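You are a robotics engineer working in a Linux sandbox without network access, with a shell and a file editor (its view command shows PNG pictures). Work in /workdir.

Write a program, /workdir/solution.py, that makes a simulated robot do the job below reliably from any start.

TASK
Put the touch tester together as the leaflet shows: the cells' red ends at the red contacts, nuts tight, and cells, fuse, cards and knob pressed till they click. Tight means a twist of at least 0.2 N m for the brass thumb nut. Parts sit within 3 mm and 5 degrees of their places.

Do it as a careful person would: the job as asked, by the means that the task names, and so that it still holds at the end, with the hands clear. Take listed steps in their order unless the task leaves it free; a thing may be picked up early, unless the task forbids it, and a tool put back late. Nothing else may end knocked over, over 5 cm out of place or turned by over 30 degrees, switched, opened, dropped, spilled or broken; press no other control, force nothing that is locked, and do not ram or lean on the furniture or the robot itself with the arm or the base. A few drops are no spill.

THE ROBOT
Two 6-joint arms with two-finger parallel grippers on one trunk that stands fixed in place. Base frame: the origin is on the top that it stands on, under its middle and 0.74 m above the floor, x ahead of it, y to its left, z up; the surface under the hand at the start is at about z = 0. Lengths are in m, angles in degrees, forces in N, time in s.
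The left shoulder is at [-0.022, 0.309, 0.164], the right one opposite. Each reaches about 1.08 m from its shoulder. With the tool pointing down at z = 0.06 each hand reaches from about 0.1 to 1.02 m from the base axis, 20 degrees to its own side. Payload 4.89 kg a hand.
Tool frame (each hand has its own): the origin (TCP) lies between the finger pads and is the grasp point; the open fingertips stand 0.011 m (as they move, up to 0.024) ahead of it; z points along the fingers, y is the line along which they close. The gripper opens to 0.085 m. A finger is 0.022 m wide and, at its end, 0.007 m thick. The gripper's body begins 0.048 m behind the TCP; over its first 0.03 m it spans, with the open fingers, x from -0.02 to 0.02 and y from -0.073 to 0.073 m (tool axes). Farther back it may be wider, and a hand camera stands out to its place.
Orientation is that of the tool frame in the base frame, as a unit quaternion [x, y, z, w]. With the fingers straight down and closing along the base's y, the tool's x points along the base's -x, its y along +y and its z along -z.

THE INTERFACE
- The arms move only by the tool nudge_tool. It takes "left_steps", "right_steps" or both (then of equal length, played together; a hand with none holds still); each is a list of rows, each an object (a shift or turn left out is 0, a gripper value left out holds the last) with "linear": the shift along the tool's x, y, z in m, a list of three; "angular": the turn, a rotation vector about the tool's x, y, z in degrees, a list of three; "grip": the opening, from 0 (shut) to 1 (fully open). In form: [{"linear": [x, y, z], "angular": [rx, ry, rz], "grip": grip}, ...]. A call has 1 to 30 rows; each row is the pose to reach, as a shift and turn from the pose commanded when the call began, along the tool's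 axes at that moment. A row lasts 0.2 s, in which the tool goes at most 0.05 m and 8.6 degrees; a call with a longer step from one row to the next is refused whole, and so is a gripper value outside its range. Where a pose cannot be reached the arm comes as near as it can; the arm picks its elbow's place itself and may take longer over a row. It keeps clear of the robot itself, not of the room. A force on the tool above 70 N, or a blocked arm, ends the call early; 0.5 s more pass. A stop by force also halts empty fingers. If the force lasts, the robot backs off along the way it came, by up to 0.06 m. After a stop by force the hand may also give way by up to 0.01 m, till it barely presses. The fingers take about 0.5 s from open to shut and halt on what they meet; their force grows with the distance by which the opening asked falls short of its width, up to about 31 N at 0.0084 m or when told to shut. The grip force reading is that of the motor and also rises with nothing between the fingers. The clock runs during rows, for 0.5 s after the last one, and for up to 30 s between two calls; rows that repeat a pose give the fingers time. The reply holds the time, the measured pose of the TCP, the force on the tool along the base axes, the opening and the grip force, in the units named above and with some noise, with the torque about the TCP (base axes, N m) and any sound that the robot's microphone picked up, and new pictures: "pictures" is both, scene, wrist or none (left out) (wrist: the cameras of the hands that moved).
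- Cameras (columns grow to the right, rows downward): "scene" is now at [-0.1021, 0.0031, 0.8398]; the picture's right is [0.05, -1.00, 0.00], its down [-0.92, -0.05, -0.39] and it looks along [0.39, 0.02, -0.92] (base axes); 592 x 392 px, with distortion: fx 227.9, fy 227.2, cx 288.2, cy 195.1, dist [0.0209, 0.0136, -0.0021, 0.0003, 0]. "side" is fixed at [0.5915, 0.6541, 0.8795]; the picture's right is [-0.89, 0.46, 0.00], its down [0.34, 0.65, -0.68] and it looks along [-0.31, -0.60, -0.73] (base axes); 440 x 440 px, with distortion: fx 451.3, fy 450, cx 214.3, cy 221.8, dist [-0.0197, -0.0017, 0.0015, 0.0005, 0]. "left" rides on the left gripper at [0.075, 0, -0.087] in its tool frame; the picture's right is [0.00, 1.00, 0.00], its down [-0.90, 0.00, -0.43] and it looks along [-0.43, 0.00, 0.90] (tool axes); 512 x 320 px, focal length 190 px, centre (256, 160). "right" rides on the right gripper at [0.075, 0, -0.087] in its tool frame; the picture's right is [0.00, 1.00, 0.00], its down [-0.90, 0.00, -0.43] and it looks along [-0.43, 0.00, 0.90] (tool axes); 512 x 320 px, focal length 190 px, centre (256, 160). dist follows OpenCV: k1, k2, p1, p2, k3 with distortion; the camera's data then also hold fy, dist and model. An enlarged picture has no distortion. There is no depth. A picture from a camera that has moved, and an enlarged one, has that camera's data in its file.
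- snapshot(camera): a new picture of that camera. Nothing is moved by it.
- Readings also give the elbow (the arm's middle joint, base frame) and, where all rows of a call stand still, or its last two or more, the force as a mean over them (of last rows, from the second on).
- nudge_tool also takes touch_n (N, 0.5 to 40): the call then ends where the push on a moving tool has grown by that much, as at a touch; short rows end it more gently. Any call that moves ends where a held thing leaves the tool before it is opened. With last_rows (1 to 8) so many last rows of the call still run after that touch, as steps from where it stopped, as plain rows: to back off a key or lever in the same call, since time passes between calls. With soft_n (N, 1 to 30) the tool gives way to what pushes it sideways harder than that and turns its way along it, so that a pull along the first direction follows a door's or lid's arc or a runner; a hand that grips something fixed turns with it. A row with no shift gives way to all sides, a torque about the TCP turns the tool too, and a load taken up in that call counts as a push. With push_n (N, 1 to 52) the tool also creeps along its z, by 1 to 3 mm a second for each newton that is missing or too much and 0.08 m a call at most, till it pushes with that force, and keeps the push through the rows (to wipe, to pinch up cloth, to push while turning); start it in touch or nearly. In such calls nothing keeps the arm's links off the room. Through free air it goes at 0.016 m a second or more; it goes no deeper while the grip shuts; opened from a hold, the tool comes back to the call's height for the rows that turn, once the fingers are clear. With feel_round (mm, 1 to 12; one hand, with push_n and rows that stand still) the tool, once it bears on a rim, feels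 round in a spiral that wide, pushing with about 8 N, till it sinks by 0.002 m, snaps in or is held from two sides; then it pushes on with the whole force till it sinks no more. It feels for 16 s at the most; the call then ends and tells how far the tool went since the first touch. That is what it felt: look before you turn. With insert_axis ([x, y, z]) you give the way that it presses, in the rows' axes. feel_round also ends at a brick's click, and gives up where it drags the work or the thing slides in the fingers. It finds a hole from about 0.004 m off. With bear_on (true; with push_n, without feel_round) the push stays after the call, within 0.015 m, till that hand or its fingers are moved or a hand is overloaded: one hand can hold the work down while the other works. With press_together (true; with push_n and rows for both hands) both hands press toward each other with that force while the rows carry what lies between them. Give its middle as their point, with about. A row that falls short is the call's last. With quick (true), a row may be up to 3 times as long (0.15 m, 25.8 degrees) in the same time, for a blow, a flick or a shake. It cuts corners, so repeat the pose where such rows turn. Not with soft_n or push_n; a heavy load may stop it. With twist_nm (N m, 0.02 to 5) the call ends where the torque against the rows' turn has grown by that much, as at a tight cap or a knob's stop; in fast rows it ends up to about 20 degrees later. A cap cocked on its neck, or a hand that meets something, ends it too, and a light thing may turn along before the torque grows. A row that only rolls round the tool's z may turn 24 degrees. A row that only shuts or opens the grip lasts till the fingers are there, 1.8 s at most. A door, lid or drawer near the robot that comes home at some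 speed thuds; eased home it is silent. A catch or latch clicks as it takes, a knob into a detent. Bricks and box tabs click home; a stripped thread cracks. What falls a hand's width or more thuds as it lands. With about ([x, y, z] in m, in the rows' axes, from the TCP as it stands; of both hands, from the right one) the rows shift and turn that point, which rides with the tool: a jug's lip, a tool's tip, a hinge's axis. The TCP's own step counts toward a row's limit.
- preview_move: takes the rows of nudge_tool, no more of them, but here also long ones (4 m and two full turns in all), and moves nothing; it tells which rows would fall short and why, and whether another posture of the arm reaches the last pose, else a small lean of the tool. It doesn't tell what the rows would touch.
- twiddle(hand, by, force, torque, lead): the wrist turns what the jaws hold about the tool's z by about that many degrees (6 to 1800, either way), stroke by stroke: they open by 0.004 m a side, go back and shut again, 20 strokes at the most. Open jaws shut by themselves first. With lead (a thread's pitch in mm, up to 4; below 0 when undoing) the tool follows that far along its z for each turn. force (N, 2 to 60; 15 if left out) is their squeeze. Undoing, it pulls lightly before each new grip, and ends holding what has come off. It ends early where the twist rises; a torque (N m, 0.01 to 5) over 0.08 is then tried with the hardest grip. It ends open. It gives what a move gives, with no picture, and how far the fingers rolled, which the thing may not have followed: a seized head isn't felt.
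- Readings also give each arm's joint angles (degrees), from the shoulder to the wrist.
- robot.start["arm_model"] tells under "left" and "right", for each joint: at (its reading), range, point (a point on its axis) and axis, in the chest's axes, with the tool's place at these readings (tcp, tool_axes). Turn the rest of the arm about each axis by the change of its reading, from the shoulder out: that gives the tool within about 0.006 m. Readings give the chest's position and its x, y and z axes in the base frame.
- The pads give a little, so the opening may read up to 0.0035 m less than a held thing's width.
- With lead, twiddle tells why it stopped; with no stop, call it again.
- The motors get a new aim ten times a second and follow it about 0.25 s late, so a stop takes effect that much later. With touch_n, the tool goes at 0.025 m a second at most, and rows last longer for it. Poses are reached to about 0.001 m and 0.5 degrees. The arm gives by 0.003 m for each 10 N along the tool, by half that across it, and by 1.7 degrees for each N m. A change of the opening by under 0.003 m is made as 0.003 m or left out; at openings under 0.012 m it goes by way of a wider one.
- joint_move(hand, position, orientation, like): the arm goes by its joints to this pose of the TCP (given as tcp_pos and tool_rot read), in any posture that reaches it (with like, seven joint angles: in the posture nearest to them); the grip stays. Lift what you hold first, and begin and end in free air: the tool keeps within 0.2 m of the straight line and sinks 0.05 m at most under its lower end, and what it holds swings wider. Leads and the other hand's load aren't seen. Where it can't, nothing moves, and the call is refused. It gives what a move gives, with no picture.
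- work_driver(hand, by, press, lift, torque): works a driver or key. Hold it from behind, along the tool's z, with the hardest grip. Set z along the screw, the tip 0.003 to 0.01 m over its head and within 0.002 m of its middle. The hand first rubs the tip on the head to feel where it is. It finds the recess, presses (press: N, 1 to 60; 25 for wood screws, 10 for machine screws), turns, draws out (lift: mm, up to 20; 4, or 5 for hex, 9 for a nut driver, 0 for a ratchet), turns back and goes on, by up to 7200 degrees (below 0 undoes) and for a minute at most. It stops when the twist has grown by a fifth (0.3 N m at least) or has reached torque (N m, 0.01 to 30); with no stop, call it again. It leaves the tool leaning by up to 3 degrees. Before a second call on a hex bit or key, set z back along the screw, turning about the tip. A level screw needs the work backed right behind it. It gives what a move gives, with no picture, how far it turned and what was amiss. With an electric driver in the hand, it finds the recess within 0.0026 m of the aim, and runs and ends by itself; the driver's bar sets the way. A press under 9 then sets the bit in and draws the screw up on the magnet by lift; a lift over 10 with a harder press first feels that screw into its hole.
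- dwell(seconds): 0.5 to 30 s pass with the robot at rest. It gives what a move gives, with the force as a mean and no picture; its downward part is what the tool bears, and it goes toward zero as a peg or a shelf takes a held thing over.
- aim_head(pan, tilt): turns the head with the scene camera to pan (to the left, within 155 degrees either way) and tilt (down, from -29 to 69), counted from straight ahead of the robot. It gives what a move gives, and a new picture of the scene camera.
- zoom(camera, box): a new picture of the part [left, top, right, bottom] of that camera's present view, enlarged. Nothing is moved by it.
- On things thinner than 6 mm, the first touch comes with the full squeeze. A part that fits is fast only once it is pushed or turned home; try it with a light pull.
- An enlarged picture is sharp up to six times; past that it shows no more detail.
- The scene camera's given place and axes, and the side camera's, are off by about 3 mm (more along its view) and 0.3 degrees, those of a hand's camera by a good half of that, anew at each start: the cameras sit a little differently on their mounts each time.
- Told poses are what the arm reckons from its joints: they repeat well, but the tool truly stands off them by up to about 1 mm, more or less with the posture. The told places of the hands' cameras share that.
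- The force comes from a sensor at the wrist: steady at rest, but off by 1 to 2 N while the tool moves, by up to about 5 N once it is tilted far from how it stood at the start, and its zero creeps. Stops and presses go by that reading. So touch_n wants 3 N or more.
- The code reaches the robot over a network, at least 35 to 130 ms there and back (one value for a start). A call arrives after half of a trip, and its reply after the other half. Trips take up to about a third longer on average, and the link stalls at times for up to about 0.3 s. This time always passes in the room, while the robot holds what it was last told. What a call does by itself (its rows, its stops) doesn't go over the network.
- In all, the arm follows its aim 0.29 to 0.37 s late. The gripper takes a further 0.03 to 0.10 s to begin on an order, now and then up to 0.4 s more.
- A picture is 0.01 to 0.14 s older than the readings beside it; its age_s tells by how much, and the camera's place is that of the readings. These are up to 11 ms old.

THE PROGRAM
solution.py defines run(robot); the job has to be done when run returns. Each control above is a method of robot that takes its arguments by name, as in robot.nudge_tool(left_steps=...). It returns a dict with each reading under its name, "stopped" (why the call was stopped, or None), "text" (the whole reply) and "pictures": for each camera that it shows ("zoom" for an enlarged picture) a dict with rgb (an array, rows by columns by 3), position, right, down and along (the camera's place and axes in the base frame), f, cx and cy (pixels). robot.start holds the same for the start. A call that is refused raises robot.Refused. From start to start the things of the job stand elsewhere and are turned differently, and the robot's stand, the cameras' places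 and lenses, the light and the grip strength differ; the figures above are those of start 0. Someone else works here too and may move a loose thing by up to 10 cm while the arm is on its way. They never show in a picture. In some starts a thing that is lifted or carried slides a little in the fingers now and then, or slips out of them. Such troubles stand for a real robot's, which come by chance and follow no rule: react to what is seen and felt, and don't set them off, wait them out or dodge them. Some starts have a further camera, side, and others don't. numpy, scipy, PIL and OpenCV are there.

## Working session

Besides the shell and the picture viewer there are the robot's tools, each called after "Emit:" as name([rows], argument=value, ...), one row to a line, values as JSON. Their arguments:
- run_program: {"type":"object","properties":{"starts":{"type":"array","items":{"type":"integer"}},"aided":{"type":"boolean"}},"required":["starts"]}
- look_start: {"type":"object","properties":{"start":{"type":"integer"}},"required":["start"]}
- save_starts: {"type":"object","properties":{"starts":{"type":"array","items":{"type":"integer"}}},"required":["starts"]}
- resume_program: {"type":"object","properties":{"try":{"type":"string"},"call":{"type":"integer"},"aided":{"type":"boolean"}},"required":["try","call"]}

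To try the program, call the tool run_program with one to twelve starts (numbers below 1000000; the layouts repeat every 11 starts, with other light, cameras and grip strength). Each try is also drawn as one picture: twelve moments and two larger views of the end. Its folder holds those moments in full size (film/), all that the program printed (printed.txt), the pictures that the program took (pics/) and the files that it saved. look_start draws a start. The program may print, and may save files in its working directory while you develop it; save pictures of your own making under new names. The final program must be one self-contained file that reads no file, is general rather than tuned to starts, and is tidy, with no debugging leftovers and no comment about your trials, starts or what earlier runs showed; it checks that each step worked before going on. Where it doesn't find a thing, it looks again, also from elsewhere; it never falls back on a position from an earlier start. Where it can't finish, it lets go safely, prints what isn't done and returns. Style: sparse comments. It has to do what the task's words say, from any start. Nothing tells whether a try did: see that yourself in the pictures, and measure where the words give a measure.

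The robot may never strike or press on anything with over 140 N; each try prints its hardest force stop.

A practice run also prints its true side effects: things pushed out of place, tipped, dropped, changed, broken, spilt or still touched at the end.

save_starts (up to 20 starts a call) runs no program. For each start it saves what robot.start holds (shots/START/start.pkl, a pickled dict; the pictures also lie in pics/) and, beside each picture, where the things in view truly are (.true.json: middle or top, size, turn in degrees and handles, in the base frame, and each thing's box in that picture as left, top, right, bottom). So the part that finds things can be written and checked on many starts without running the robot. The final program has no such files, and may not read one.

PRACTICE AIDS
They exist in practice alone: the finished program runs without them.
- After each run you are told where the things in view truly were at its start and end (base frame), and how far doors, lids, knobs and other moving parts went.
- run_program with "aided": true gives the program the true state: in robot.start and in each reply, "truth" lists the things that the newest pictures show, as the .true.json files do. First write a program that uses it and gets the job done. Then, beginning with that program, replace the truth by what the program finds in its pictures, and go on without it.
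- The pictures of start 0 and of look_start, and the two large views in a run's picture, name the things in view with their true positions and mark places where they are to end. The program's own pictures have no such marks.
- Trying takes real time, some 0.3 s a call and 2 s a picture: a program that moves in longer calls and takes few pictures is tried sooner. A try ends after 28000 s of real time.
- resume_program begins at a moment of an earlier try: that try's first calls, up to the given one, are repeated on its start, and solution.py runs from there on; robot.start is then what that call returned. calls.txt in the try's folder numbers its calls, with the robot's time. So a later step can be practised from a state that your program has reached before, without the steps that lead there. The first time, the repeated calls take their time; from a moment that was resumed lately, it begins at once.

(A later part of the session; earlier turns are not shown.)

```bash
cd /workdir && ls && cat build.sh && wc -l src/*.py && cat src/h_job.py
```

```text
build.sh
ev.py
exp
lg.py
mk.sh
mont.py
pic.py
pics
rn.py
runs
shots
sol_046.py
solution.py
src
st.py
start0
t2.sh
truths.py
v
#!/bin/sh
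# build.sh [extra files]  -> solution.py
cat src/[a-z]_*.py "$@" > solution.py && python -c "import ast;ast.parse(open('solution.py').read())" && wc -l solution.py
   325 src/a_geom.py
   149 src/b_parts.py
   114 src/b_partskinds.py
   414 src/c_arms.py
   464 src/d_sight.py
   166 src/e_job.py
   367 src/f_plan.py
   178 src/g_work.py
   386 src/h_job.py
  2563 total


# ---------------------------------------------------------------- the assembly

FUSE_SEAT, NUT_SEATS = at(0, -52, 10), [at(x, y, DECK) for x, y in STUDS]
STEPS = [("board", BOARD_SEAT), *[("cell", at(x, y, 21)) for x, y in CELL_BAYS], ("fuse", FUSE_SEAT),
         ("cover", COVER_SEAT), *[("nut", seat) for seat in NUT_SEATS],
         *[(colour + " card", at(x, 30, 20)) for colour, x in zip(CARD_COLOURS, SLOTS)], ("knob", at(*SHAFT, 41))]
STEPS.append(STEPS[8])  # the knob may rock the board, so a middle card is pressed once more
ROUNDS = 16
TWIST, LEAST_TWIST, STROKE = 0.3, 0.24, 150
WALL_GRIPS = grips(*[(EY, [-EZ], (0, y, 30), 8, 3, 0) for y in (-88.5, 88.5)],
                   *[(EX, [-EZ], (x, 0, 30), 8, 3, 0) for x in (-103.5, 103.5)], tilts=(0, 15, -15))


class Job(Hands):
    def __init__(self, robot):
        super().__init__(robot)
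        self.chassis = self.worker = None
        self.unsure, self.pending = False, list(STEPS)

    def members(self):
        return [self.chassis] + [thing for thing in self.room.things if thing.seat is not None]

    def face(self):
        """The part by which the tester is recognised."""
        return next((thing for thing in self.members() if thing.kind.name == "cover"), self.chassis)

    def move_tester(self, T):
        change = T @ inv(self.face().T)
        for thing in self.members():
            thing.T = change @ thing.T

    def planner(self, thing, seat):
        return Planner(self.arms, thing, self.chassis.T @ seat, self.tried)

    def fetch(self, thing, seat):
        """Returns the arm that holds the part ready, or None if it was only moved for a better grip."""
        # The cartons do not stand in line, so the fingers may feel their way closer to them if nothing else will do.
        self.room.margin = 0.008 - 0.01 * min(2, self.tried["plan"])
        plan = self.planner(thing, seat).best()
        if plan is None:
            thing.doubts += 1
            self.tried["plan"] += 1
            raise Setback(f"the {thing.kind.name} cannot be gripped where it lies")
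        if plan.slide is not None:
            self.slide(plan.arm, thing, plan.grip, plan.slide)
            return None
        self.take(plan.arm, thing, plan.grip, plan.take)
        if plan.staging:
            self.lay_down(plan.arm, itertools.chain([plan.put], self.planner(thing, seat).berths(plan.arm, plan.grip)))
            return None
        if plan.meeting:
            self.pass_on(plan.arm, plan.meeting)
            return plan.arm.other
        return plan.arm

    def regard(self, arm, thing, seat, *subjects):
        """A picture of a part's seat and the tester round it."""
        points = apply(self.chassis.T @ seat, thing.kind.shape.middle * (1, 1, 0) + ring(0, 0, thing.kind.reach + 0.035, 0, 8))
        return self.behold(arm, points, self.chassis, self.face(), *subjects)

    def register(self, views):
        """Sees exactly where the tester stands."""
        face = self.face()
        level = shifted(face.T, -EZ * self.chassis.T[2, 3])
        starts = [(face.T, 0.05)] if len(views) < 2 else [(level, 1.0), (level, 0.05)]
        fits = [fit(views, face.kind.shape, T, (3, 3, rise, 0.1, 0.1, 1), width) for T, rise in starts for width in (4, 9)]
        T, score = max(fits, key=lambda f: f[1] * (abs(f[0][2, 3] - level[2, 3]) < 1.3 * MM))
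        if score < 0.35:
            self.unsure = True
            raise Setback("the tester is no longer where it was")
        self.move_tester(T)

    def find_tester(self):
        face, rest = self.face(), [t for t in self.room.things if t not in self.members()]
        for _ in range(3):
            arm = self.nearer(face.middle)[0]
            views = self.close_views(arm, face.middle, 0.27, arm.overview)
            for mark, T in locate(views, face.kind, rest, lambda p: math.dist(p[:2], face.middle[:2]) < 0.25, 2)[:1]:
                if mark > 0.2:
                    self.move_tester(flat(T[:3, 3] * (1, 1, 0) + EZ * face.T[2, 3], heading(T[:3, 0])))
                    self.room.add(self.chassis, views)
                    self.unsure = False
                    return
            self.move_tester(self.search(face.kind, None, rest))
        raise Impasse("the tester cannot be made out")

    def aim_at(self, arm, way, seat):
        """Brings the load over the tester and looks past it at its seat."""
        thing, views = arm.load[0], []
        how, level = fitting(thing), frame(-EZ, way.T[:3, 0])
        for aside in (*how.asides, (0, 0)):
            spot = shifted(way.T, EZ * how.hover + level[:, :2] @ aside * MM)
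            if len(views) < 2 and arm.go(spot):
                still_held(arm)
                views.append(self.regard(arm, thing, seat))
        if not views:
            raise Setback(f"there is no way to the seat of the {thing.kind.name}")
        self.register(views)
        if thing.kind.name in PIN_ENDS:
            T, score = fit(views, PIN_ENDS[thing.kind.name], self.chassis.T @ seat, (1.5, 1.5, 0.5, 0, 0, 0), 5)
            return inv(self.chassis.T) @ T if score > 0.4 and gap(T, self.chassis.T @ seat)[0] < 2 * MM else seat
        return seat

    def insert(self, arm, place):
        """Lowers the load into its seat; False if it came down on something else."""
        thing = arm.load[0]
        how = fitting(thing)
        if not arm.go(shifted(place @ inv(arm.load[1]), EZ * how.hover)):
            raise Setback(f"there is no way to the seat of the {thing.kind.name}")
        arm.line(shifted(arm.aim, EZ * min(0.0, how.entry + 0.02 - how.hover)), 0.008, hold=1)
        self.gauge(arm)
        goal, arm.sounds = place @ inv(arm.load[1]), ""
        aim = arm.sink(goal, how.entry + np.array([0.014, 0.009, 0.004]))
        arm.line(shifted(aim, -EZ * 0.004), 0.0015, hold=1, touch_n=how.push)
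        if how.snug < arm.T[2, 3] - goal[2, 3] < how.entry + 0.004 and arm.grasp.holds(arm):
            arm.play([arm.aim] * 4, push_n=how.push + 2, feel_round=3, insert_axis=(-arm.aim[2, :3]).tolist())
        still_held(arm)
        if arm.T[2, 3] - goal[2, 3] > how.inside:
            arm.line(shifted(arm.aim, EZ * (goal[2, 3] + how.hover - arm.aim[2, 3])), 0.006)
            return False
        return True

    def deliver(self, arm, seat):
        """Puts the load into its seat and lets go, or else lays it down again."""
        thing = arm.load[0]
        self.use(arm)
        for _ in range(3):
            way = arm.grasp.sound and self.planner(thing, seat).put(arm, arm.grasp)
            if not way:
                break
            turn = pose(R=(inv(self.chassis.T @ seat) @ way.part)[:3, :3])
            exact = self.aim_at(arm, way, seat)
            if self.insert(arm, self.chassis.T @ exact @ turn):
                self.let_go(arm, way.opening)
                thing.seat, thing.T, thing.caught = seat, self.chassis.T @ exact, "snap" in arm.sounds
                arm.line(shifted(arm.aim, EZ * 0.035), 0.008)
                self.worker = arm
                return thing
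        self.lay_down(arm, self.planner(thing, seat).berths(arm, arm.grasp))
        raise Setback(f"the {thing.kind.name} would not go into its seat")

    def observe(self, thing, views):
        """Where a part stands, as a pose in its seat's frame; None if it is not seen there."""
        kind = thing.kind
        screens = [[s for s in view.screens if s[1] is not thing.T] for view in views]
        if thing is not self.face():
            self.register(views)
        for view, others in zip(views, screens):
            view.screens = others + [(t.kind.shape, t.T) for t in {self.face()} - {thing}]
        seat, aside = self.chassis.T @ thing.seat, 2.0 if len(views) > 1 else 0.6
        T, score = max((refine(views, kind, shifted(seat, EZ * z), (aside, aside, 5, 2, 2, 5), 1.5 * MM)
                        for z in (0.0, fitting(thing).inside * 0.7)), key=lambda f: f[1])
        return inv(seat) @ T if score > 0.25 and shows(views, kind, T) else None

    def sits(self, thing, seat):
        """Whether a part stands in its seat, if not yet all the way down."""
        how, place = fitting(thing), inv(self.chassis.T @ seat) @ thing.T
        if thing.caught:
            return np.linalg.norm(place[:3, 3]) < 0.02
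        turned = min(gap(place, turn)[1] for turn in how.turns) if thing.kind.axis is None else \
            angle(place[:3, :3] @ thing.kind.axis, thing.kind.axis)
        return np.linalg.norm(place[:2, 3]) < 3 * MM and -3 * MM < place[2, 3] < how.inside + 1 * MM and \
            turned < min(8, 200 * MM / thing.kind.reach)

    def doubt(self, thing):
        """Takes a part for loose again, to be looked at first."""
        thing.seat, thing.doubts = None, -2
        raise Setback(f"the {thing.kind.name} does not seem to sit in its seat")

    def press(self, thing):
        """Presses a part home with shut fingers until it has clicked."""
        how, name = fitting(thing), thing.kind.name
        options = [(way.cost + grip.cost + 30 * (arm is not self.worker), arm, shifted(way.T, -EZ * 2 * MM))
                   for grip in grips((EY, [-EZ], (0, 0, how.top / MM + 2), 0, 0, 0), tilts=(0, 15, -15, 28))
                   for arm in self.arms if (way := reach(arm, thing, grip, thing.T @ turns(EZ, range(0, 360, 15)), 0.04, True))]
        for _, arm, goal in sorted(options, key=lambda o: o[0])[:6]:
            self.use(arm).fingers(0)
            if arm.go(shifted(goal, EZ * 0.04), [goal]):
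                break
        else:
            raise Setback(f"there is no way to press the {name}")
        self.worker, arm.sounds, goal = arm, "", inv(thing.T) @ goal
        self.register([self.regard(arm, thing, thing.seat)])
        goal = thing.T @ goal
        aim = arm.sink(goal, (0.028, 0.02))

        def feel_top():
            arm.line(shifted(aim, -EZ * 0.005), 0.001, hold=1, touch_n=4)
            return arm.T[2, 3] - goal[2, 3]

        height = feel_top()
        standing = -3.5 * MM < height < how.inside + 3 * MM
        for firm in (False, True, True) if standing else ():
            arm.line(shifted(aim, -EZ * 0.016), 0.002, touch_n=40)
            if firm:
                arm.play([arm.aim] * 12, push_n=52)
            thing.caught |= "snap" in arm.sounds
            arm.line(shifted(aim, EZ * (arm.T[2, 3] - goal[2, 3] + 0.006)), 0.005)
            height = feel_top()
            if thing.caught and height < 1.8 * MM:
                break
        arm.line(shifted(aim, EZ * 0.04), 0.008)
        if not standing or height < -3.5 * MM:
            thing.misses += height < 0
            self.doubt(thing)
        if height > 2.2 * MM and not thing.caught:
            thing.balky = True
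            self.doubt(thing)
        if height > 2.2 * MM:
            raise Setback(f"the {name} is not all the way home")

    def sweeps(self, seat):
        """Arms, upright tool poses on a nut's axis and the degrees that they can roll from there, the best first."""
        centre = apply(self.chassis.T @ seat, (0, 0, (4 + tip(25.4)) * MM))
        poses = pose(centre, DOWN) @ turns(EZ, range(0, 360, 15))
        options = []
        for arm in self.arms:
            q = arm.chain.solve(poses)
            if np.isfinite(q).all():
                gaps = np.minimum(arm.own_gaps(q, 40, None, arm.other.at_home) + 0.004,
                                  arm.room_gaps(q, 40, skip=self.members(), pads=False) - 0.008)
                gaps[~within_limits(q)] = -1
                for start, stroke in itertools.product(range(24), (STROKE // 15, 6, 3)):
                    window = np.arange(start - 3, start + stroke + 3) % 24
                    if gaps[window].min() > 0 and np.abs(np.diff(q[window, 5])).max() < 20:
                        worth = stroke + 100 * min(gaps[window].min(), 0.03) + 3 * (arm is self.worker)
                        options.append((worth - 0.002 * abs(q[window, 5].mean()), arm, poses[start], 15 * stroke))
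        return [option[1:] for option in sorted(options, key=lambda o: -o[0])]

    def tighten(self, thing):
        """Runs a nut down its stud and tightens it."""
        for arm, start, stroke in self.sweeps(thing.seat)[:8]:
            self.use(arm).fingers(36)
            if arm.go(shifted(start, EZ * 0.035), [start]):
                break
        else:
            raise Setback("there is no room to turn the nut")
        self.worker, start = arm, inv(self.chassis.T) @ start
        turn, twist, stops = 900 if stroke == STROKE else stroke, TWIST, 0
        for turned in range(0, 10800, turn):
            views = []
            for roll in (min(stroke, 90), 0):
                arm.roll_to(shifted(self.chassis.T @ start, EZ * 0.035) @ pose(R=rot(EZ * roll)))
                views.append(self.regard(arm, thing, thing.seat))
            place = self.observe(thing, views)
            if place is None:
                self.doubt(thing)
            thing.caught |= turned > 0 and place[2, 3] < 4.5 * MM
            # A nut that is upside down drops right down its stud, and one that is askew stays on top.
            if not thing.caught and (place[2, 3] < -2.7 * MM or turned >= 2700):
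                thing.balky = True
                self.doubt(thing)
            stops *= place[2, 3] < 3.2 * MM
            if stops > 1:
                return
            goal = shifted(self.chassis.T @ start, self.chassis.T[:3, :3] @ np.clip(place[:3, 3], (-1, -1, 0), (1, 1, 0.007)))
            arm.line(arm.sink(goal, (0.025, 0.018)), 0.004, hold=1, touch_n=6)
            if "rose to the torque" in arm.call("twiddle", hand=arm.name, by=turn, torque=twist, lead=1.0)["text"]:
                stops += 1
            elif stops or turned >= 2700:  # the pads slip on the knurl
                twist = max(LEAST_TWIST, twist - 0.03 * turn / 900)
            arm.aim = arm.T.copy()
            arm.line(shifted(arm.aim, EZ * 0.03), 0.008, widths=[36])
        raise Impasse("the nut does not come tight on the cover")

    def finish(self, thing):
        if fitting(thing).top:
            self.press(thing)
        elif thing.kind.name == "nut":
            self.tighten(thing)
        elif self.worker:
            place = self.observe(thing, [self.regard(self.worker, thing, thing.seat)])
            if place is None or np.linalg.norm(place[:3, 3]) > 2.8 * MM or gap(place, np.eye(4))[1] > 2.5:
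                self.doubt(thing)

    def recover(self):
        """Notes what has left the fingers or shifted between them."""
        for arm in self.arms:
            arm.pause()
            if arm.load and arm.width <= 0.5:
                thing, held = arm.load
                self.last_seen[thing.kind.name] = apply(arm.T @ held, thing.kind.shape.middle)
                arm.load = None
            elif arm.load and not arm.grasp.holds(arm):
                arm.grasp = arm.grasp.askew(arm.width)

    def place(self, name, seat):
        """Gets a part into its seat and returns it; None if it has only been brought nearer to that."""
        arm = next((a for a in self.arms if a.load), None)
        if arm is None:
            thing = self.find(name, [shifted(self.chassis.T @ seat, EZ * z) for z in (0.002, 0.006)])
            if self.sits(thing, seat) and not thing.balky:
                thing.seat, thing.T, self.worker = seat, self.chassis.T @ seat, None
                return thing
            arm = self.fetch(thing, seat)
        return arm and self.deliver(arm, seat)

    def install(self, name, seat):
        self.tried.clear()
        for _ in range(ROUNDS):
            try:
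                if self.unsure:
                    self.find_tester()
                thing = next((t for t in self.room.things if t.seat is seat), None) or self.place(name, seat)
                if thing:
                    return self.finish(thing)
            except Setback as setback:
                print(f"Trying again: {setback}.")
                self.recover()
        raise Impasse(f"the {name} could not be fitted")

    def ease(self, T):
        """The stroke that is left for both nuts with the chassis at a pose; zero if the fuse could not be set in."""
        kept = self.chassis.T, self.room.things
        self.chassis.T, self.room.things = shifted(T, -EX * 4 * MM), [self.chassis]
        fuse = self.planner(Thing(KINDS["fuse"], T), FUSE_SEAT)
        strokes = [max([stroke for _, _, stroke in self.sweeps(seat)], default=0) for seat in NUT_SEATS]
        reached = any(fuse.put(arm, grip) for arm in self.arms for grip in fuse.how.taking)
        self.chassis.T, self.room.things = kept
        return min(strokes) * reached

    def clear_way(self, end):
        """Whether the chassis can slide to a pose without meeting anything."""
        points = placed(between(self.chassis.T, end, 6), grid(range(-105, 106, 7), range(-90, 91, 6), [5]) * MM)
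        gaps = self.room.distance(points.reshape(-1, 3), (self.chassis, Room.TABLE)).reshape(7, -1).min(1)
        return gaps.min() >= min(5 * MM, gaps[0] - 1 * MM)

    def drag(self, end):
        """Slides the empty chassis by one of its walls, if possible by the one in front."""
        T = self.chassis.T
        shift, options = (end - T)[:3, 3], []
        for arm, grip in itertools.product(self.arms, WALL_GRIPS):
            take, put = (reach(arm, self.chassis, grip, [place], RISE, True) for place in (T, end))
            if take and put:
                options.append((take.cost + put.cost + 2 * angle(shift, T[:3, :3] @ grip.centre), arm, grip, take))
        for _, arm, grip, take in sorted(options, key=lambda o: o[0])[:6]:
            self.use(arm).fingers(take.opening)
            if arm.go(shifted(take.T, EZ * RISE), [take.T, shifted(take.T, shift)]):
                arm.line(arm.sink(take.T, (0.042, 0.034)), 0.004, hold=1, touch_n=6)
                if arm.T[2, 3] - take.T[2, 3] < 2.5 * MM and not arm.pinch(grip.width) and grip.holds(arm):
                    arm.line(shifted(arm.aim, shift), 0.004, hold=2, touch_n=15)
                    self.chassis.T = shifted(T, (arm.T - take.T)[:3, 3] * (1, 1, 0))
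                arm.fingers(take.opening)
                self.lift(arm)
                return self.find_tester()

    def make_room(self):
        """Draws the chassis a little away from the robot if it stands too close to be worked on."""
        ends = [shifted(self.chassis.T, rot(EZ * a) @ EX * r) for r in (0.035, 0.022) for a in (0, 30, -30, 60, -60, 90, -90)]
        for _ in range(2):
            if self.ease(self.chassis.T) < STROKE:
                end = max([self.chassis.T, *filter(self.clear_way, ends)], key=self.ease)
                if end is not self.chassis.T:
                    self.drag(end)

    def assemble(self):
        self.prepare()
        self.survey()
        self.chassis = self.find("chassis")
        self.make_room()
        while self.pending:
            self.install(*self.pending[0])
            self.pending.pop(0)

    def withdraw(self):
        """Lets go of anything still held and takes both hands away."""
        self.recover()
        for arm in self.arms * 2:
            try:
                if arm.load:
                    self.lay_down(arm, self.planner(arm.load[0], np.eye(4)).berths(arm, arm.grasp))
                self.park(arm)
            except Setback as setback:
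                print(f"In leaving: {setback}.")
                self.recover()


def run(robot):
    job = Job(robot)
    try:
        job.assemble()
    except (Impasse, Setback, robot.Refused) as trouble:
        print(f"Stopped: {trouble}. Not fitted: {', '.join(name for name, _ in job.pending)}.")
    job.withdraw()
```

```bash
cd /workdir && cat src/g_work.py
```

```text
# ---------------------------------------------------------------- handling the parts

SLIDES = ((0, 0, 0), (4, 0, 0), (-4, 0, 0), (0, 5, 0), (0, 0, 9), (0, 0, -9))


class Hands(Bench):
    """Takes, carries and lets go."""

    def sharpen(self, arm, thing):
        """A last look before a grip, from the posture that will take the thing."""
        view = self.study(arm, thing, thing.bounds(0.008))
        if not shows([view], thing.kind, thing.T):
            raise Setback(f"the {thing.kind.name} is no longer where it was")
        T, score = refine([view], thing.kind, thing.T, (3, 3, 0.1, 0.5, 0.5, 1.5), 1.8 * MM)
        if score > 0.25 and gap(T, thing.T)[0] < 4 * MM:
            thing.T = at_rest(thing.kind, T, self.others(thing))

    def close_on(self, arm, thing, grip, goal):
        ends = apply(arm.T, [p for p in pad_points(arm.width) if p[2] > (tip(arm.width) - 7) * MM])
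        if arm.T[2, 3] - goal[2, 3] > 2.5 * MM or arm.pinch(grip.width):
            suspect = self.room.from_rests(ends) < 2 * MM
            thing.bumps.append(ends[suspect] if suspect.any() else ends)
            thing.doubts = max(0, thing.doubts) + 1
            raise Setback(f"the fingers met something beside the {thing.kind.name}")
        if not grip.holds(arm):
            thing.misses += arm.width < 1
            raise Setback(f"the {thing.kind.name} did not come between the pads")
        self.room.remove(thing, lifted=True)
        thing.misses, thing.bumps, thing.balky = 0, [], False
        arm.load, arm.grasp = (thing, squared(inv(arm.T) @ thing.T, grip)), grip

    def take(self, arm, thing, grip, way):
        turn = inv(thing.T) @ way.part
        self.use(arm).fingers(way.opening)
        self.tried[arm, grip] += 1
        if not arm.go(shifted(way.T, arm.upward(way.T) * RISE), [way.T]):
            self.tried[arm] += 1
            raise Setback(f"there is no way to the {thing.kind.name}")
        self.sharpen(arm, thing)
        thing.T = thing.T @ turn
        goal = thing.T @ grip.T
        try:
            arm.line(arm.sink(goal, (0.042, 0.034)), 0.004, hold=1, touch_n=6)
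            self.close_on(arm, thing, grip, goal)
        except Setback:
            arm.fingers(way.opening)
            raise
        finally:
            self.lift(arm)
        still_held(arm)

    def slide(self, arm, thing, grip, end):
        """Slides a thing along its floor under the shut fingers."""
        start = thing.T @ grip.T
        self.use(arm).fingers(0)
        self.tried["slide"] += 1
        if not arm.go(shifted(start, arm.upward(start) * RISE), [start]):
            raise Setback(f"there is no way to the {thing.kind.name}")
        arm.line(shifted(arm.sink(start, (0.03, 0.02)), -arm.upward(start) * 0.006), 0.001, hold=1, touch_n=3)
        if abs(arm.T[2, 3] - start[2, 3] + 2 * MM) < 3 * MM:
            arm.line(shifted(pose(arm.T[:3, 3], arm.aim[:3, :3]), -EZ * 1.8 * MM), hold=1)
            start = arm.T
            arm.line(end @ inv(thing.T) @ arm.aim, 0.003, hold=1, touch_n=9)
            thing.T = arm.T @ inv(start) @ thing.T
        thing.doubts, thing.bumps = -2, []
        self.lift(arm)

    def lift(self, arm):
        """Goes up, first a little aside if the load would catch on something and is free to move so."""
        start, up, options = arm.aim.copy(), arm.upward(arm.aim), [EZ * 0]
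        if arm.load:
            options += [rot(EZ * a) @ EX * r for r in (0.008, 0.016, 0.028, 0.045) for a in range(0, 360, 30)]
        paths = [[shifted(start, up * z + k * aside) for z, k in ((0.012, 0), (0.018, 1), (RISE, 1), (0.09, 1))]
                 for aside in options]

        def room(path):
            poses = np.vstack([straight(a, b, 0.008) for a, b in zip(path, path[1:])])
            if arm.load is None or not within_limits(arm.chain.solve(poses)).all():
                return -1.0
            points = placed(poses, np.vstack([apply(arm.load[1], arm.load[0].kind.hull), pad_points(arm.width)]))
            return min(0.005, self.room.distance(points.reshape(-1, 3), (Room.RESTS, Room.TABLE)).min())

        path = paths[0] if room(paths[0]) > 0.002 else max(paths, key=lambda p: max(0.0, room(p)))
        arm.play([T for a, b in zip([start] + path, path[:3]) for T in straight(a, b, 0.008)[1:]])

    def gauge(self, arm):
        """Looks how the load really sits between the pads, where it may have slid."""
        thing, held = still_held(arm)
        thing.T, kind = arm.T @ held, thing.kind
        view = arm.look(np.vstack([apply(thing.T, kind.hull) + (0, 0, z) for z in (0.004, -0.008)]), 1.2)
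        pivot = pose(apply(held, arm.grasp.centre))
        fits = []
        for (x, z, turn), play in itertools.product(SLIDES, (0.05, 6) if kind.standing else [6]):
            start = view.tool @ pivot @ at(x, 0, z, rot(EY * turn)) @ inv(pivot) @ held
            slack = (4, 0.3, 4, 0.5, play, 5 if len(kind.phases) > 1 else 0.5)
            T, score = refine([view], kind, start, slack, 1.5 * MM, view.tool[:3, :3], kind.shape)
            # A card is taken for turned only if that shows plainly, since it jams when it is set in askew.
            handicap = 0.03 * bool(x or z or turn) + 0.1 * bool(kind.standing and (turn or play > 1))
            fits.append((score * agreement([view], kind, T[None])[0] ** 0.3 - handicap, T))
        score, T = max(fits, key=lambda f: f[0])
        # One picture tells little about a shift along its line of sight, unless the thing has plainly slid.
        centre = apply(T, arm.grasp.centre)
        ray, slide = unit(centre - view.eye), centre - apply(view.tool @ held, arm.grasp.centre)
        trust = np.clip(np.linalg.norm(np.cross(slide, ray)) / (2.5 * MM), 0.25, 1)
        arm.load = (thing, inv(view.tool) @ shifted(T, -(1 - trust) * (slide @ ray) * ray))
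        return score

    def pass_on(self, giver, grip):
        """The other hand takes the load over."""
        taker, (thing, held) = giver.other, giver.load
        opening = grip.width + 9
        taker.fingers(opening)
        for hold, meet in itertools.islice(meetings(giver, held, grip), 8):
            if self.use(giver).go(hold) and taker.go(meet @ at(z=-55), [meet]):
                break
        else:
            raise Setback("the hands cannot meet")
        self.gauge(giver)
        thing.T, views = giver.T @ giver.load[1], []
        for side in (-28, 28):
            spot = meet @ at(0, side, -50)
            if taker.free(spot[None])[0]:
                taker.line(spot, hold=1)
                views.append(taker.look(thing.bounds(0.006), 1.1))
                views[-1].screens.append((finger_shape(giver.width), giver.T))
        T, score = refine(views, thing.kind, thing.T, (2, 2, 2, 1, 1, 1), 2 * MM, shape=thing.kind.shape)
        if score > 0.25 and gap(T, thing.T)[0] < 4 * MM:
            thing.T = T
        goal = shifted(meet, apply(thing.T, grip.centre) - apply(meet @ inv(grip.T), grip.centre))
        taker.line(goal @ at(z=-22))
        taker.line(goal, 0.004, hold=1, touch_n=4)
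        taker.fingers(0)
        if not grip.holds(taker):
            taker.fingers(opening)
            taker.line(meet @ at(z=-55))
            raise Setback(f"the {thing.kind.name} was missed in passing it on")
        taker.load, taker.grasp, giver.load = (thing, squared(inv(taker.T) @ thing.T, grip)), grip, None
        giver.fingers(giver.width + 9)
        giver.line(giver.aim @ at(z=-55))
        self.use(taker)

    def let_go(self, arm, opening):
        thing, held = arm.load
        thing.T = arm.T @ held
        arm.fingers(opening)
        arm.load = None
        self.room.things.append(thing)

    def lay_down(self, arm, ways):
        """Puts the load on the mat by the first of some ways that is open."""
        thing = arm.load[0]
        self.use(arm)
        way = next((w for w in itertools.islice(filter(None, ways), 6) if arm.go(shifted(w.T, EZ * RISE), [w.T])), None)
        if way is None:
            raise Setback(f"there is nowhere to lay the {thing.kind.name} down")
        self.gauge(arm)
        goal = shifted(way.T, -EZ * apply(way.T @ arm.load[1], thing.kind.hull)[:, 2].min())
        arm.line(shifted(goal, EZ * 0.022), 0.008)
        arm.line(shifted(goal, -EZ * min(0.003, max(0.0, apply(goal, pad_points(arm.width))[:, 2].min()))), 0.0015, touch_n=4)
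        still_held(arm)
        self.let_go(arm, way.opening)
        self.lift(arm)


def still_held(arm):
    if not arm.grasp.holds(arm):
        raise Setback(f"the {arm.load[0].kind.name} slipped out of the fingers")
    return arm.load


def squared(held, grip):
    """Where a thing's pose in the tool frame ends up once the pads have centred it."""
    closing = held[:3, :3] @ grip.T[:3, 1]
    centre = apply(held, grip.centre)
    R = rot(np.degrees(np.cross(closing, EY))) @ held[:3, :3]
    return pose(centre * (1, 0, 1) - R @ grip.centre, R)
```

```bash
cd /workdir && cat src/c_arms.py
```

```text
# ---------------------------------------------------------------- kinematics and clearance

UPPER, FORE, WRIST, TOOL, OFFSET = 0.425, 0.392, 0.1, 0.242, 0.134
LOWEST = np.array([-165, -90, 12, -60, 22, -168])
HIGHEST = np.array([165, 105, 157.5, 265, 158, 168])
CAMERA = at(75, 0, -87.8, np.array([[0, -0.9027, -0.4303], [1, 0, 0], [0, -0.4303, 0.9027]]))
COLLAR = 0.1
STAND = np.array([[0, 0, 0, 0, 0, 0.06, 0.048], [0.035, 0, 0.095, -0.08, 0, 0.095, 0.028],
                  [0, 0, 0.1, -0.15, 0, 0.8, 0.022]])


def ball_gaps(centres, radii, capsules):
    """Least gap between spheres (n, k, 3) and capsules (n or 1, m, 7), for each n."""
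    a, run = capsules[:, None, :, :3], capsules[:, None, :, 3:6] - capsules[:, None, :, :3]
    to = centres[:, :, None] - a
    t = np.clip((to * run).sum(-1) / np.maximum((run * run).sum(-1), 1e-9), 0, 1)
    return (np.linalg.norm(to - t[..., None] * run, axis=-1) - radii[:, None] - capsules[:, None, :, 6]).min((1, 2))


class Chain:
    """One arm with its elbow up; the left one is the mirror image of the right."""

    def __init__(self, base):
        self.flip = np.array([1.0, -np.sign(base[1]), 1.0])
        self.base = np.asarray(base, float)

    def links(self, q):
        """Capsules (n, 8, 7) from the foot to the flange, and tool poses (n, 4, 4)."""
        pan, lift, elbow, wrist, bend, roll = np.radians(np.atleast_2d(q)).T[:, :, None]
        out = np.cos(pan) * EX + np.sin(pan) * EY
        side = np.cos(pan) * EY - np.sin(pan) * EX

        def along(a):
            return np.cos(a) * EZ + np.sin(a) * out

        hub = self.base * self.flip + 0 * out
        shoulder = hub + 0.138 * side
        joint = shoulder + UPPER * along(lift)
        first = joint - 0.131 * side + FORE * along(lift + elbow)
        second = first + 0.127 * side
        reach = along(lift + elbow - wrist + np.pi / 2)
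        third = second + WRIST * reach
        z = np.cos(bend) * side + np.sin(bend) * along(lift + elbow - wrist + np.pi)
        x = -np.cos(roll) * reach - np.sin(roll) * np.cross(z, reach)
        T = np.tile(np.eye(4), (len(z), 1, 1))
        T[:, :3, :3] = np.stack([x, np.cross(z, x), z], -1) * self.flip[:, None] * self.flip
        T[:, :3, 3] = (third + TOOL * z) * self.flip
        bones = [(hub - 0.164 * EZ, hub - 0.13 * EZ, 0.075), (hub - 0.1 * EZ, hub + 0.02 * EZ, 0.06),
                 (shoulder - 0.1 * side, shoulder + 0.02 * side, 0.06), (shoulder, joint, 0.052),
                 (joint - 0.13 * side, joint + 0.01 * side, 0.057), (joint - 0.131 * side, first, 0.04),
                 (first - 0.02 * side, second, 0.042), (second - 0.01 * reach, third + 0.01 * reach, 0.042),
                 (third - 0.02 * z, third + 0.09 * z, 0.042)]
        capsules = [np.column_stack([a * self.flip, b * self.flip, np.full(len(z), r)]) for a, b, r in bones]
        return np.stack(capsules, 1), T

    def solve(self, poses):
        """Joint angles (n, 6) for tool poses; NaN where there are none within the limits."""
        poses = np.asarray(poses).reshape(-1, 4, 4)
        x, z = poses[:, :3, 0] * self.flip, poses[:, :3, 2] * self.flip
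        centre = (poses[:, :3, 3] - self.base) * self.flip - TOOL * z
        with np.errstate(invalid="ignore", divide="ignore"):
            pan = np.arctan2(centre[:, 1], centre[:, 0]) - np.arcsin(OFFSET / np.hypot(centre[:, 0], centre[:, 1]))
            out = np.cos(pan)[:, None] * EX + np.sin(pan)[:, None] * EY
            bend = np.arccos(np.clip((z * np.cross(EZ, out)).sum(1), -1, 1))
            pitch = np.arctan2((z * out).sum(1), z[:, 2]) - np.pi / 2
            reach = np.cos(pitch)[:, None] * EZ + np.sin(pitch)[:, None] * out
            rest = centre - WRIST * reach
            u, v = (rest * out).sum(1), rest[:, 2]
            elbow = np.arccos((u * u + v * v - UPPER ** 2 - FORE ** 2) / (2 * UPPER * FORE))
            lift = np.arctan2(u, v) - np.arctan2(FORE * np.sin(elbow), UPPER + FORE * np.cos(elbow))
            roll = np.arctan2((x * np.cross(reach, z)).sum(1), -(x * reach).sum(1))
            q = np.degrees(np.column_stack([pan, lift, elbow, lift + elbow - pitch + np.pi / 2, bend, roll]))
            q[:, 3] = (q[:, 3] + 76) % 360 - 76
        return q


def within_limits(q):
    return np.all((q >= LOWEST) & (q <= HIGHEST), axis=-1)


def arm_balls(capsules):
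    """Spheres along the links beyond the shoulder."""
    counts = {3: 5, 4: 3, 5: 7, 6: 3, 7: 3, 8: 3}
    spots = [(k, t) for k, n in counts.items() for t in np.linspace(0, 1, n)]
    index, t = np.array([k for k, _ in spots]), np.array([t for _, t in spots])[None, :, None]
    return capsules[:, index, :3] * (1 - t) + capsules[:, index, 3:6] * t, capsules[0, index, 6]


def between(A, B, count):
    """Poses on the straight way from A to B, both included."""
    t = np.linspace(0, 1, count + 1)[:, None]
    poses = np.tile(np.eye(4), (count + 1, 1, 1))
    poses[:, :3, 3] = A[:3, 3] + (B[:3, 3] - A[:3, 3]) * t
    poses[:, :3, :3] = A[:3, :3] @ Rotation.from_rotvec(rotvec(A[:3, :3].T @ B[:3, :3]) * t, degrees=True).as_matrix()
    return poses


def straight(A, B, step=0.01, turn=3.0):
    distance, degrees = gap(A, B)
    return between(A, B, max(1, math.ceil(max(distance / step, degrees / turn))))


def paced(poses, step, turn):
    """Thins out a dense path into rows."""
    rows, last = [], poses[0]
    for here, ahead in zip(poses[1:], poses[2:]):
        distance, degrees = gap(last, ahead)
        if distance > step or degrees > turn:
            rows.append(here)
            last = here
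    return rows + [poses[-1]]


class Setback(Exception):
    """A move or a look did not work out; the step may be tried again."""


class Impasse(Exception):
    """The job cannot be finished."""


class Arm:
    """One arm with its gripper and camera."""

    def __init__(self, robot, name, room):
        self.robot, self.name, self.room = robot, name, room
        start = robot.start
        self.chain = Chain(np.add(start["arm_model"][name]["point"][0], start["chest position"]))
        room.feet.append(self.chain.base)
        self.other = None
        self.load = self.grasp = None
        self.mat = None
        self.sounds = ""
        self.correction = np.eye(4)
        self.note(start)
        self.aim = self.T.copy()
        self.home = pose(np.array([0.4, -0.52, 0.35]) * self.chain.flip, DOWN)
        self.at_home = self.body(self.chain.solve(self.home), 85)
        self.mount = inv(self.T) @ View(start["pictures"][name]).told

    def note(self, reply):
        name = self.name
        self.T = pose(reply[name + "_tcp_pos"], Rotation.from_quat(reply[name + "_tool_rot"]).as_matrix())
        self.width = reply[name + "_gripper_width"] / MM
        self.force = np.array(reply.get(name + "_mean force", reply[name + "_ft_force"]))

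    def call(self, tool, **arguments):
        reply = getattr(self.robot, tool)(**arguments)
        for arm in (self, self.other):
            arm.note(reply)
        self.sounds += " ".join(line for line in reply["text"].split("\n") if line.startswith("heard"))
        return reply

    def rows(self, poses, widths=()):
        rows, last = [], np.zeros(3)
        for step in (inv(self.aim) @ T for T in poses):
            turn = rotvec(step[:3, :3])
            last = min(turn, turn - 360 * unit(turn + 1e-12), key=lambda v: np.linalg.norm(v - last))
            rows.append(dict(linear=step[:3, 3].tolist(), angular=last.tolist()))
        for row, width in zip(rows, widths):
            row["grip"] = float(np.clip(width / 85.0, 0, 1))
        return rows

    def play(self, poses, widths=(), **options):
        """Runs through the poses, the first of them with these openings; returns why it stopped early, if it did."""
        for k in range(0, len(poses), 30):
            part = poses[k:k + 30]
            reply = self.call("nudge_tool", **{self.name + "_steps": self.rows(part, widths[k:])}, **options)
            self.aim = part[-1].copy()
            distance, degrees = gap(self.aim, self.T)
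            if reply["stopped"] or options.get("push_n") or distance > 0.015 or degrees > 3:
                self.aim = self.T.copy() if degrees > 1.5 else pose(self.T[:3, 3], self.aim[:3, :3])
                return reply["stopped"] or "fell short"
        return None

    def line(self, goal, step=0.02, hold=0, **options):
        return self.play(list(straight(self.aim, goal, step, 6.0)[1:]) + [goal] * hold, **options)

    def fingers(self, width):
        return self.play([self.aim] * 4, [width] * 4)

    def pinch(self, width):
        """Shuts the fingers in steps on something that wide; returns why they stopped early, if they did."""
        widths = [*np.arange(self.width - 4, max(width, 13), -4), 0, 0, 0, 0]
        return self.play([self.aim] * len(widths), widths, touch_n=20)

    def roll_to(self, goal):
        """Moves by the joints to a pose close by that differs mainly by the roll of the wrist."""
        start, end = self.chain.solve([self.aim, goal])
        self.play([*self.chain.links(np.linspace(start, end, 2 + int(abs(end - start)[5] / 7))[1:])[1], goal])

    def pause(self, seconds=0.5):
        self.call("dwell", seconds=seconds)

    def upward(self, T):
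        """The way up from a tool pose; beside the arm's foot it slants back, clear of the collar."""
        near = np.linalg.norm(T[..., :2, 3] - self.chain.base[:2], axis=-1, keepdims=True) < COLLAR + 0.035
        return EZ - 0.5 * near * T[..., :3, 2] * (1, 1, 0)

    def sink(self, goal, heights):
        """Comes down over a pose in stages and learns how far the arm stands off its aim; returns what to aim at."""
        aim, up = goal, self.upward(goal)
        for height in heights:
            self.line(shifted(aim, up * height), 0.008, hold=1)
            here = shifted(self.T, up * (goal[2, 3] - self.T[2, 3]))
            aim = blend([aim] + [goal @ inv(here) @ aim] * 3)
        return aim

    # ---- clearance and routes

    def balls(self, poses, width, load=None):
        centres, radii = gripper_balls(width)
        if load is not None:
            thing, held = load
            centres = np.vstack([centres, apply(held, thing.kind.hull)])
            radii = np.concatenate([radii, np.zeros(len(thing.kind.hull))])
        return placed(poses, centres), radii

    def body(self, q=None, width=None):
        """Capsules that stand for the whole arm."""
        capsules, T = self.chain.links(self.chain.solve(self.T) if q is None else q)
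        centres, radii = self.balls(T, width or self.width, self.load)
        return np.vstack([capsules[0], np.column_stack([centres[0], centres[0], radii])])

    def own_gaps(self, q, width, load=None, partner=None, meeting=False):
        """Gaps to the robot's own body, beyond what its controller insists on."""
        capsules, T = self.chain.links(q)
        hand, limb = self.balls(T, width, load), arm_balls(capsules)
        partner = self.other.body() if partner is None else partner
        return np.min([ball_gaps(*hand, capsules[:, :4]) - 0.016, ball_gaps(*hand, STAND[None]) - 0.004,
                       ball_gaps(*hand, capsules[:, 5:6]) - 0.01,
                       ball_gaps(limb[0][:, -6:], limb[1][-6:], capsules[:, :4]) - 0.02,
                       ball_gaps(*limb, STAND[None]) - 0.012, ball_gaps(*limb, partner[None]) - 0.025,
                       ball_gaps(*limb, partner[None, 2:4]) - 0.034, ball_gaps(*hand, partner[None, 2:4]) - 0.038,
                       ball_gaps(*hand, partner[None, :9]) - 0.025,
                       ball_gaps(*hand, partner[None, 9:]) - (-1.0 if meeting else 0.008)], axis=0)

    def room_gaps(self, q, width, load=None, skip=(), pads=True):
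        capsules, T = self.chain.links(q)
        hand, limb = self.balls(T, width, load), arm_balls(capsules)
        first = 0 if pads else 14
        centres = np.concatenate([hand[0][:, first:], limb[0][:, 4:]], axis=1)
        radii = np.concatenate([hand[1][first:], limb[1][4:] + 0.008])
        return (self.room.distance(centres.reshape(-1, 3), skip).reshape(len(T), -1) - radii).min(1)

    def free(self, poses, margin=0.012, load=None, width=None):
        """Which tool poses can be held with room to spare."""
        q = self.chain.solve(poses)
        good = within_limits(q)
        width = self.width if width is None else width
        if good.any():
            good[good] = (self.own_gaps(q[good], width, load) > 0) & (self.room_gaps(q[good], width, load) > margin)
        return good

    def ways(self, start, goal):
        """Dense joint paths from one pose to another, the plainest first."""
        def by_line(A, B):
            return self.chain.solve(straight(A, B))

        def by_joints(A, B):
            a, b = self.chain.solve([A, B])
            span = np.abs(b - a) / (0.9, 0.9, 0.9, 1.5, 1.5, 2.5)
            return np.linspace(a, b, 2 + int(np.nan_to_num(span).max()))

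        def outward(T, z):
            away = unit((T[:3, 3] - self.chain.base) * (1, 1, 0))
            near = max(0.0, 0.3 - (T[:3, 3] - self.chain.base) @ away)
            rise = max(0.0, z - T[2, 3])
            return shifted(T, EZ * rise + away * min(near, rise))

        for z in (0.0, 0.12, 0.17, 0.24, 0.34):
            A, B = outward(start, z), outward(goal, z)
            for method in (by_line, by_joints):
                yield np.vstack([by_line(start, A), method(A, B), by_line(B, goal)])
        rolls = self.chain.solve([start, goal])[:, 5]
        chance = np.random.default_rng(0)
        for k in range(120):
            A, B = outward(start, chance.uniform(0, 0.3)), outward(goal, chance.uniform(0, 0.3))
            q = np.nan_to_num(self.chain.solve([A, B])).mean(0) + chance.normal(0, (12, 12, 12, 15, 15, 0))
            q[5] = chance.uniform(rolls.min(), rolls.max())
            via = self.chain.links(np.clip(q, LOWEST, HIGHEST))[1][0]
            yield np.vstack([by_line(start, A), by_joints(A, via), by_joints(via, B), by_line(B, goal)])

    def route(self, goal):
        """Clear paths to a pose: first those with ample room, then the widest of the tight ones."""
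        tight = []
        for q in self.ways(self.aim, goal):
            beyond = np.maximum(LOWEST - q, q - HIGHEST)
            if not np.all(beyond < np.maximum(beyond[0], 0) + 1.5) or np.abs(np.diff(q, axis=0)).max() > 12:
                continue
            T = self.chain.links(q)[1]
            from_ends = np.linalg.norm(T[:, :3, 3] - T[[0, -1], None, :3, 3], axis=2)
            abroad = np.linalg.norm(T[:, :2, 3] - T[[0, -1], None, :2, 3], axis=2).min(0) > 0.05
            centres, radii = self.balls(T[abroad], self.width, self.load)
            height = (centres[..., 2] - radii).min(initial=1.0)
            if height < 0.055:
                continue

            def clear(gaps, margin, widening):
                return np.all(gaps >= np.minimum(margin, (gaps[[0, -1], None] - 1.5 * MM + widening * from_ends).min(0)))

            room, own = self.room_gaps(q, self.width, self.load), self.own_gaps(q, self.width, self.load)
            T[0], T[-1] = self.aim, goal
            if height > 0.07 and clear(room, 0.018, 0.1) and clear(own, 0.003, 0.1):
                yield T
            elif clear(room, 0.006, 0) and clear(own, -0.008, 0):
                tight.append((-np.minimum(room, 0.018).mean() - np.minimum(own, 0).min(), T))
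        yield from (T for _, T in sorted(tight, key=lambda t: t[0]))

    def allowed(self, path, further=()):
        """Asks the controller whether it can follow a path and then go on through some poses."""
        scale = 1.0
        while len(rows := paced(path, 0.05 * scale, 12 * scale) + list(further)) > 30:
            scale *= 1.3
        try:
            return "every row is in reach" in self.robot.preview_move(**{self.name + "_steps": self.rows(rows)})["text"]
        except self.robot.Refused:
            return False

    def go(self, goal, further=()):
        """Travels through free air; returns False, without moving, if there is no way."""
        for path in itertools.islice(self.route(goal), 3):
            if self.allowed(path, further):
                rows = paced(path, 0.03 if self.load else 0.045, 8.0)
                stopped = self.play(rows + [goal])
                if stopped:
                    raise Setback(f"the {self.name} arm was stopped on its way: {stopped}")
                self.trim()
                return True
        return False

    def trim(self):
        """Keeps the tracked aim from drifting away from the readings."""
        distance, degrees = gap(self.aim, self.T)
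        if distance > 1.5 * MM or degrees > 0.9:
            goal, self.aim = self.aim, self.T.copy()
            self.line(goal, hold=1)

    # ---- camera

    def picture(self, *boxes):
        """An enlarged picture of one part of the camera's view, or of four that make up the whole."""
        shots = [self.robot.zoom(camera=self.name, box=[float(b) for b in box])["pictures"]["zoom"] for box in boxes]
        tiles = [np.asarray(shot["rgb"]) for shot in shots]
        rgb = np.vstack([np.hstack(tiles[:2]), np.hstack(tiles[2:])]) if len(tiles) == 4 else tiles[0]
        view = View({**shots[0], "rgb": rgb}, self.correction)
        view.tool = view.told @ inv(self.mount)
        view.screens = [(gripper_shape(self.width), view.tool), *self.room.backdrop()]
        view.bars = np.vstack([STAND, self.body()[:7], self.other.body()[:9]])
        if self.mat is not None:
            paint(view, self.mat)
        return view

    def overview(self):
        return self.picture(*[(x, y, x + 256, y + 160) for y in (0, 160) for x in (0, 256)])

    def look(self, points, spare=1.3, most=6.0):
        """An enlarged picture of the part of the view that holds the points."""
        local = apply(inv(self.T @ self.mount @ self.correction), np.atleast_2d(points))
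        pixels = np.clip(local[:, :2] / np.maximum(local[:, 2:], 0.01) * 190.4 + (256, 160), 0, (512, 320))
        low, high = pixels.min(0), pixels.max(0)
        share = ((high - low) / (512, 320)).max() * spare
        if share > 0.75:
            return self.overview()
        half = np.array([256, 160]) * max(share, 1 / most)
        middle = np.clip((low + high) / 2, half, (512, 320) - half)
        return self.picture([*(middle - half), *(middle + half)])

    def viewpoints(self, point, distance, taken):
        """Tool poses with a clear sight of a point, apart from the eyes `taken`; the handiest first."""
        away = heading(point - self.chain.base)
        leans = [(0, 0), (15, 0), (30, 0), (45, 0), (25, 50), (25, -50), (20, 180)]
        poses, costs = [], []
        for (lean, swing), yaw, side in itertools.product(leans, range(0, 360, 30), (-0.3, 0, 0.3)):
            R = frame(rot(EZ * (away + swing)) @ rot(EY * lean) @ -EZ, rot(EZ * yaw) @ EX)
            poses.append(pose(point - R @ (CAMERA[:3, 3] + distance * unit((-0.27, side, 1))), R))
            costs.append(lean + (0 if taken or side else 10))
        poses = np.array(poses)
        eyes = (poses @ CAMERA)[:, :3, 3]
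        q = self.chain.solve(poses)
        travel = np.abs(q - self.chain.solve(self.T)) @ (0.3, 0.2, 0.2, 0.2, 0.2, 0.15)
        costs = costs + travel + [2 * max(0.0, angle(eye - point, EZ) - 25) for eye in eyes]
        good = self.free(poses, 0.02) & [all(angle(eye - point, old - point) > 28 for old in taken) for eye in eyes]
        for k in np.argsort(np.where(good, costs, 1e9))[:good.sum()]:
            bars = np.vstack([STAND, self.chain.links(q[k])[0][0, :6], self.other.body()])
            above = point + np.linspace(0.06, distance, 8)[:, None] * unit(eyes[k] - point)
            if sight_gaps(eyes[k], point[None], bars)[0] > 0.012 and self.room.distance(above).min() > 0.008:
                yield poses[k]

    def calibrate(self):
        """Finds how the camera really sits on its mount, from the look of the fingers."""
        sights = []
        for width in (85, 50, 14):
            self.fingers(width)
            self.pause()
            for side in ((-1, 1) if width > 20 else (0,)):
                spot = np.array([4, side * (self.width / 2 + 3), tip(self.width) - 14]) * MM
                view = self.look(apply(self.T, spot), most=3.6)
                view.screens = []
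                sights.append((view, finger_shape(self.width), inv(self.T) @ view.told))
        self.mount = blend([mount for _, _, mount in sights])
        for view, _, _ in sights:
            view.T = self.mount
        shapes = [shape for _, shape, _ in sights]
        views, T, score = [view for view, _, _ in sights], np.eye(4), 0.0
        for step, width in ((2.2, 12), (0.7, 5)):
            offsets = np.array([p for p in grid(*[(0, -step, step)] * 3) if not (p[0] and p[1])]) * (1, 1, 2) * MM
            fits = [fit(views, shapes, shifted(T, self.mount[:3, :3] @ offset), (4, 4, 4, 0.2, 0.2, 0.2), width)
                    for offset in offsets]
            T, score = max(fits + [(T, score)], key=lambda f: f[1])
        self.correction = inv(self.mount) @ inv(T) @ self.mount
        return score
```

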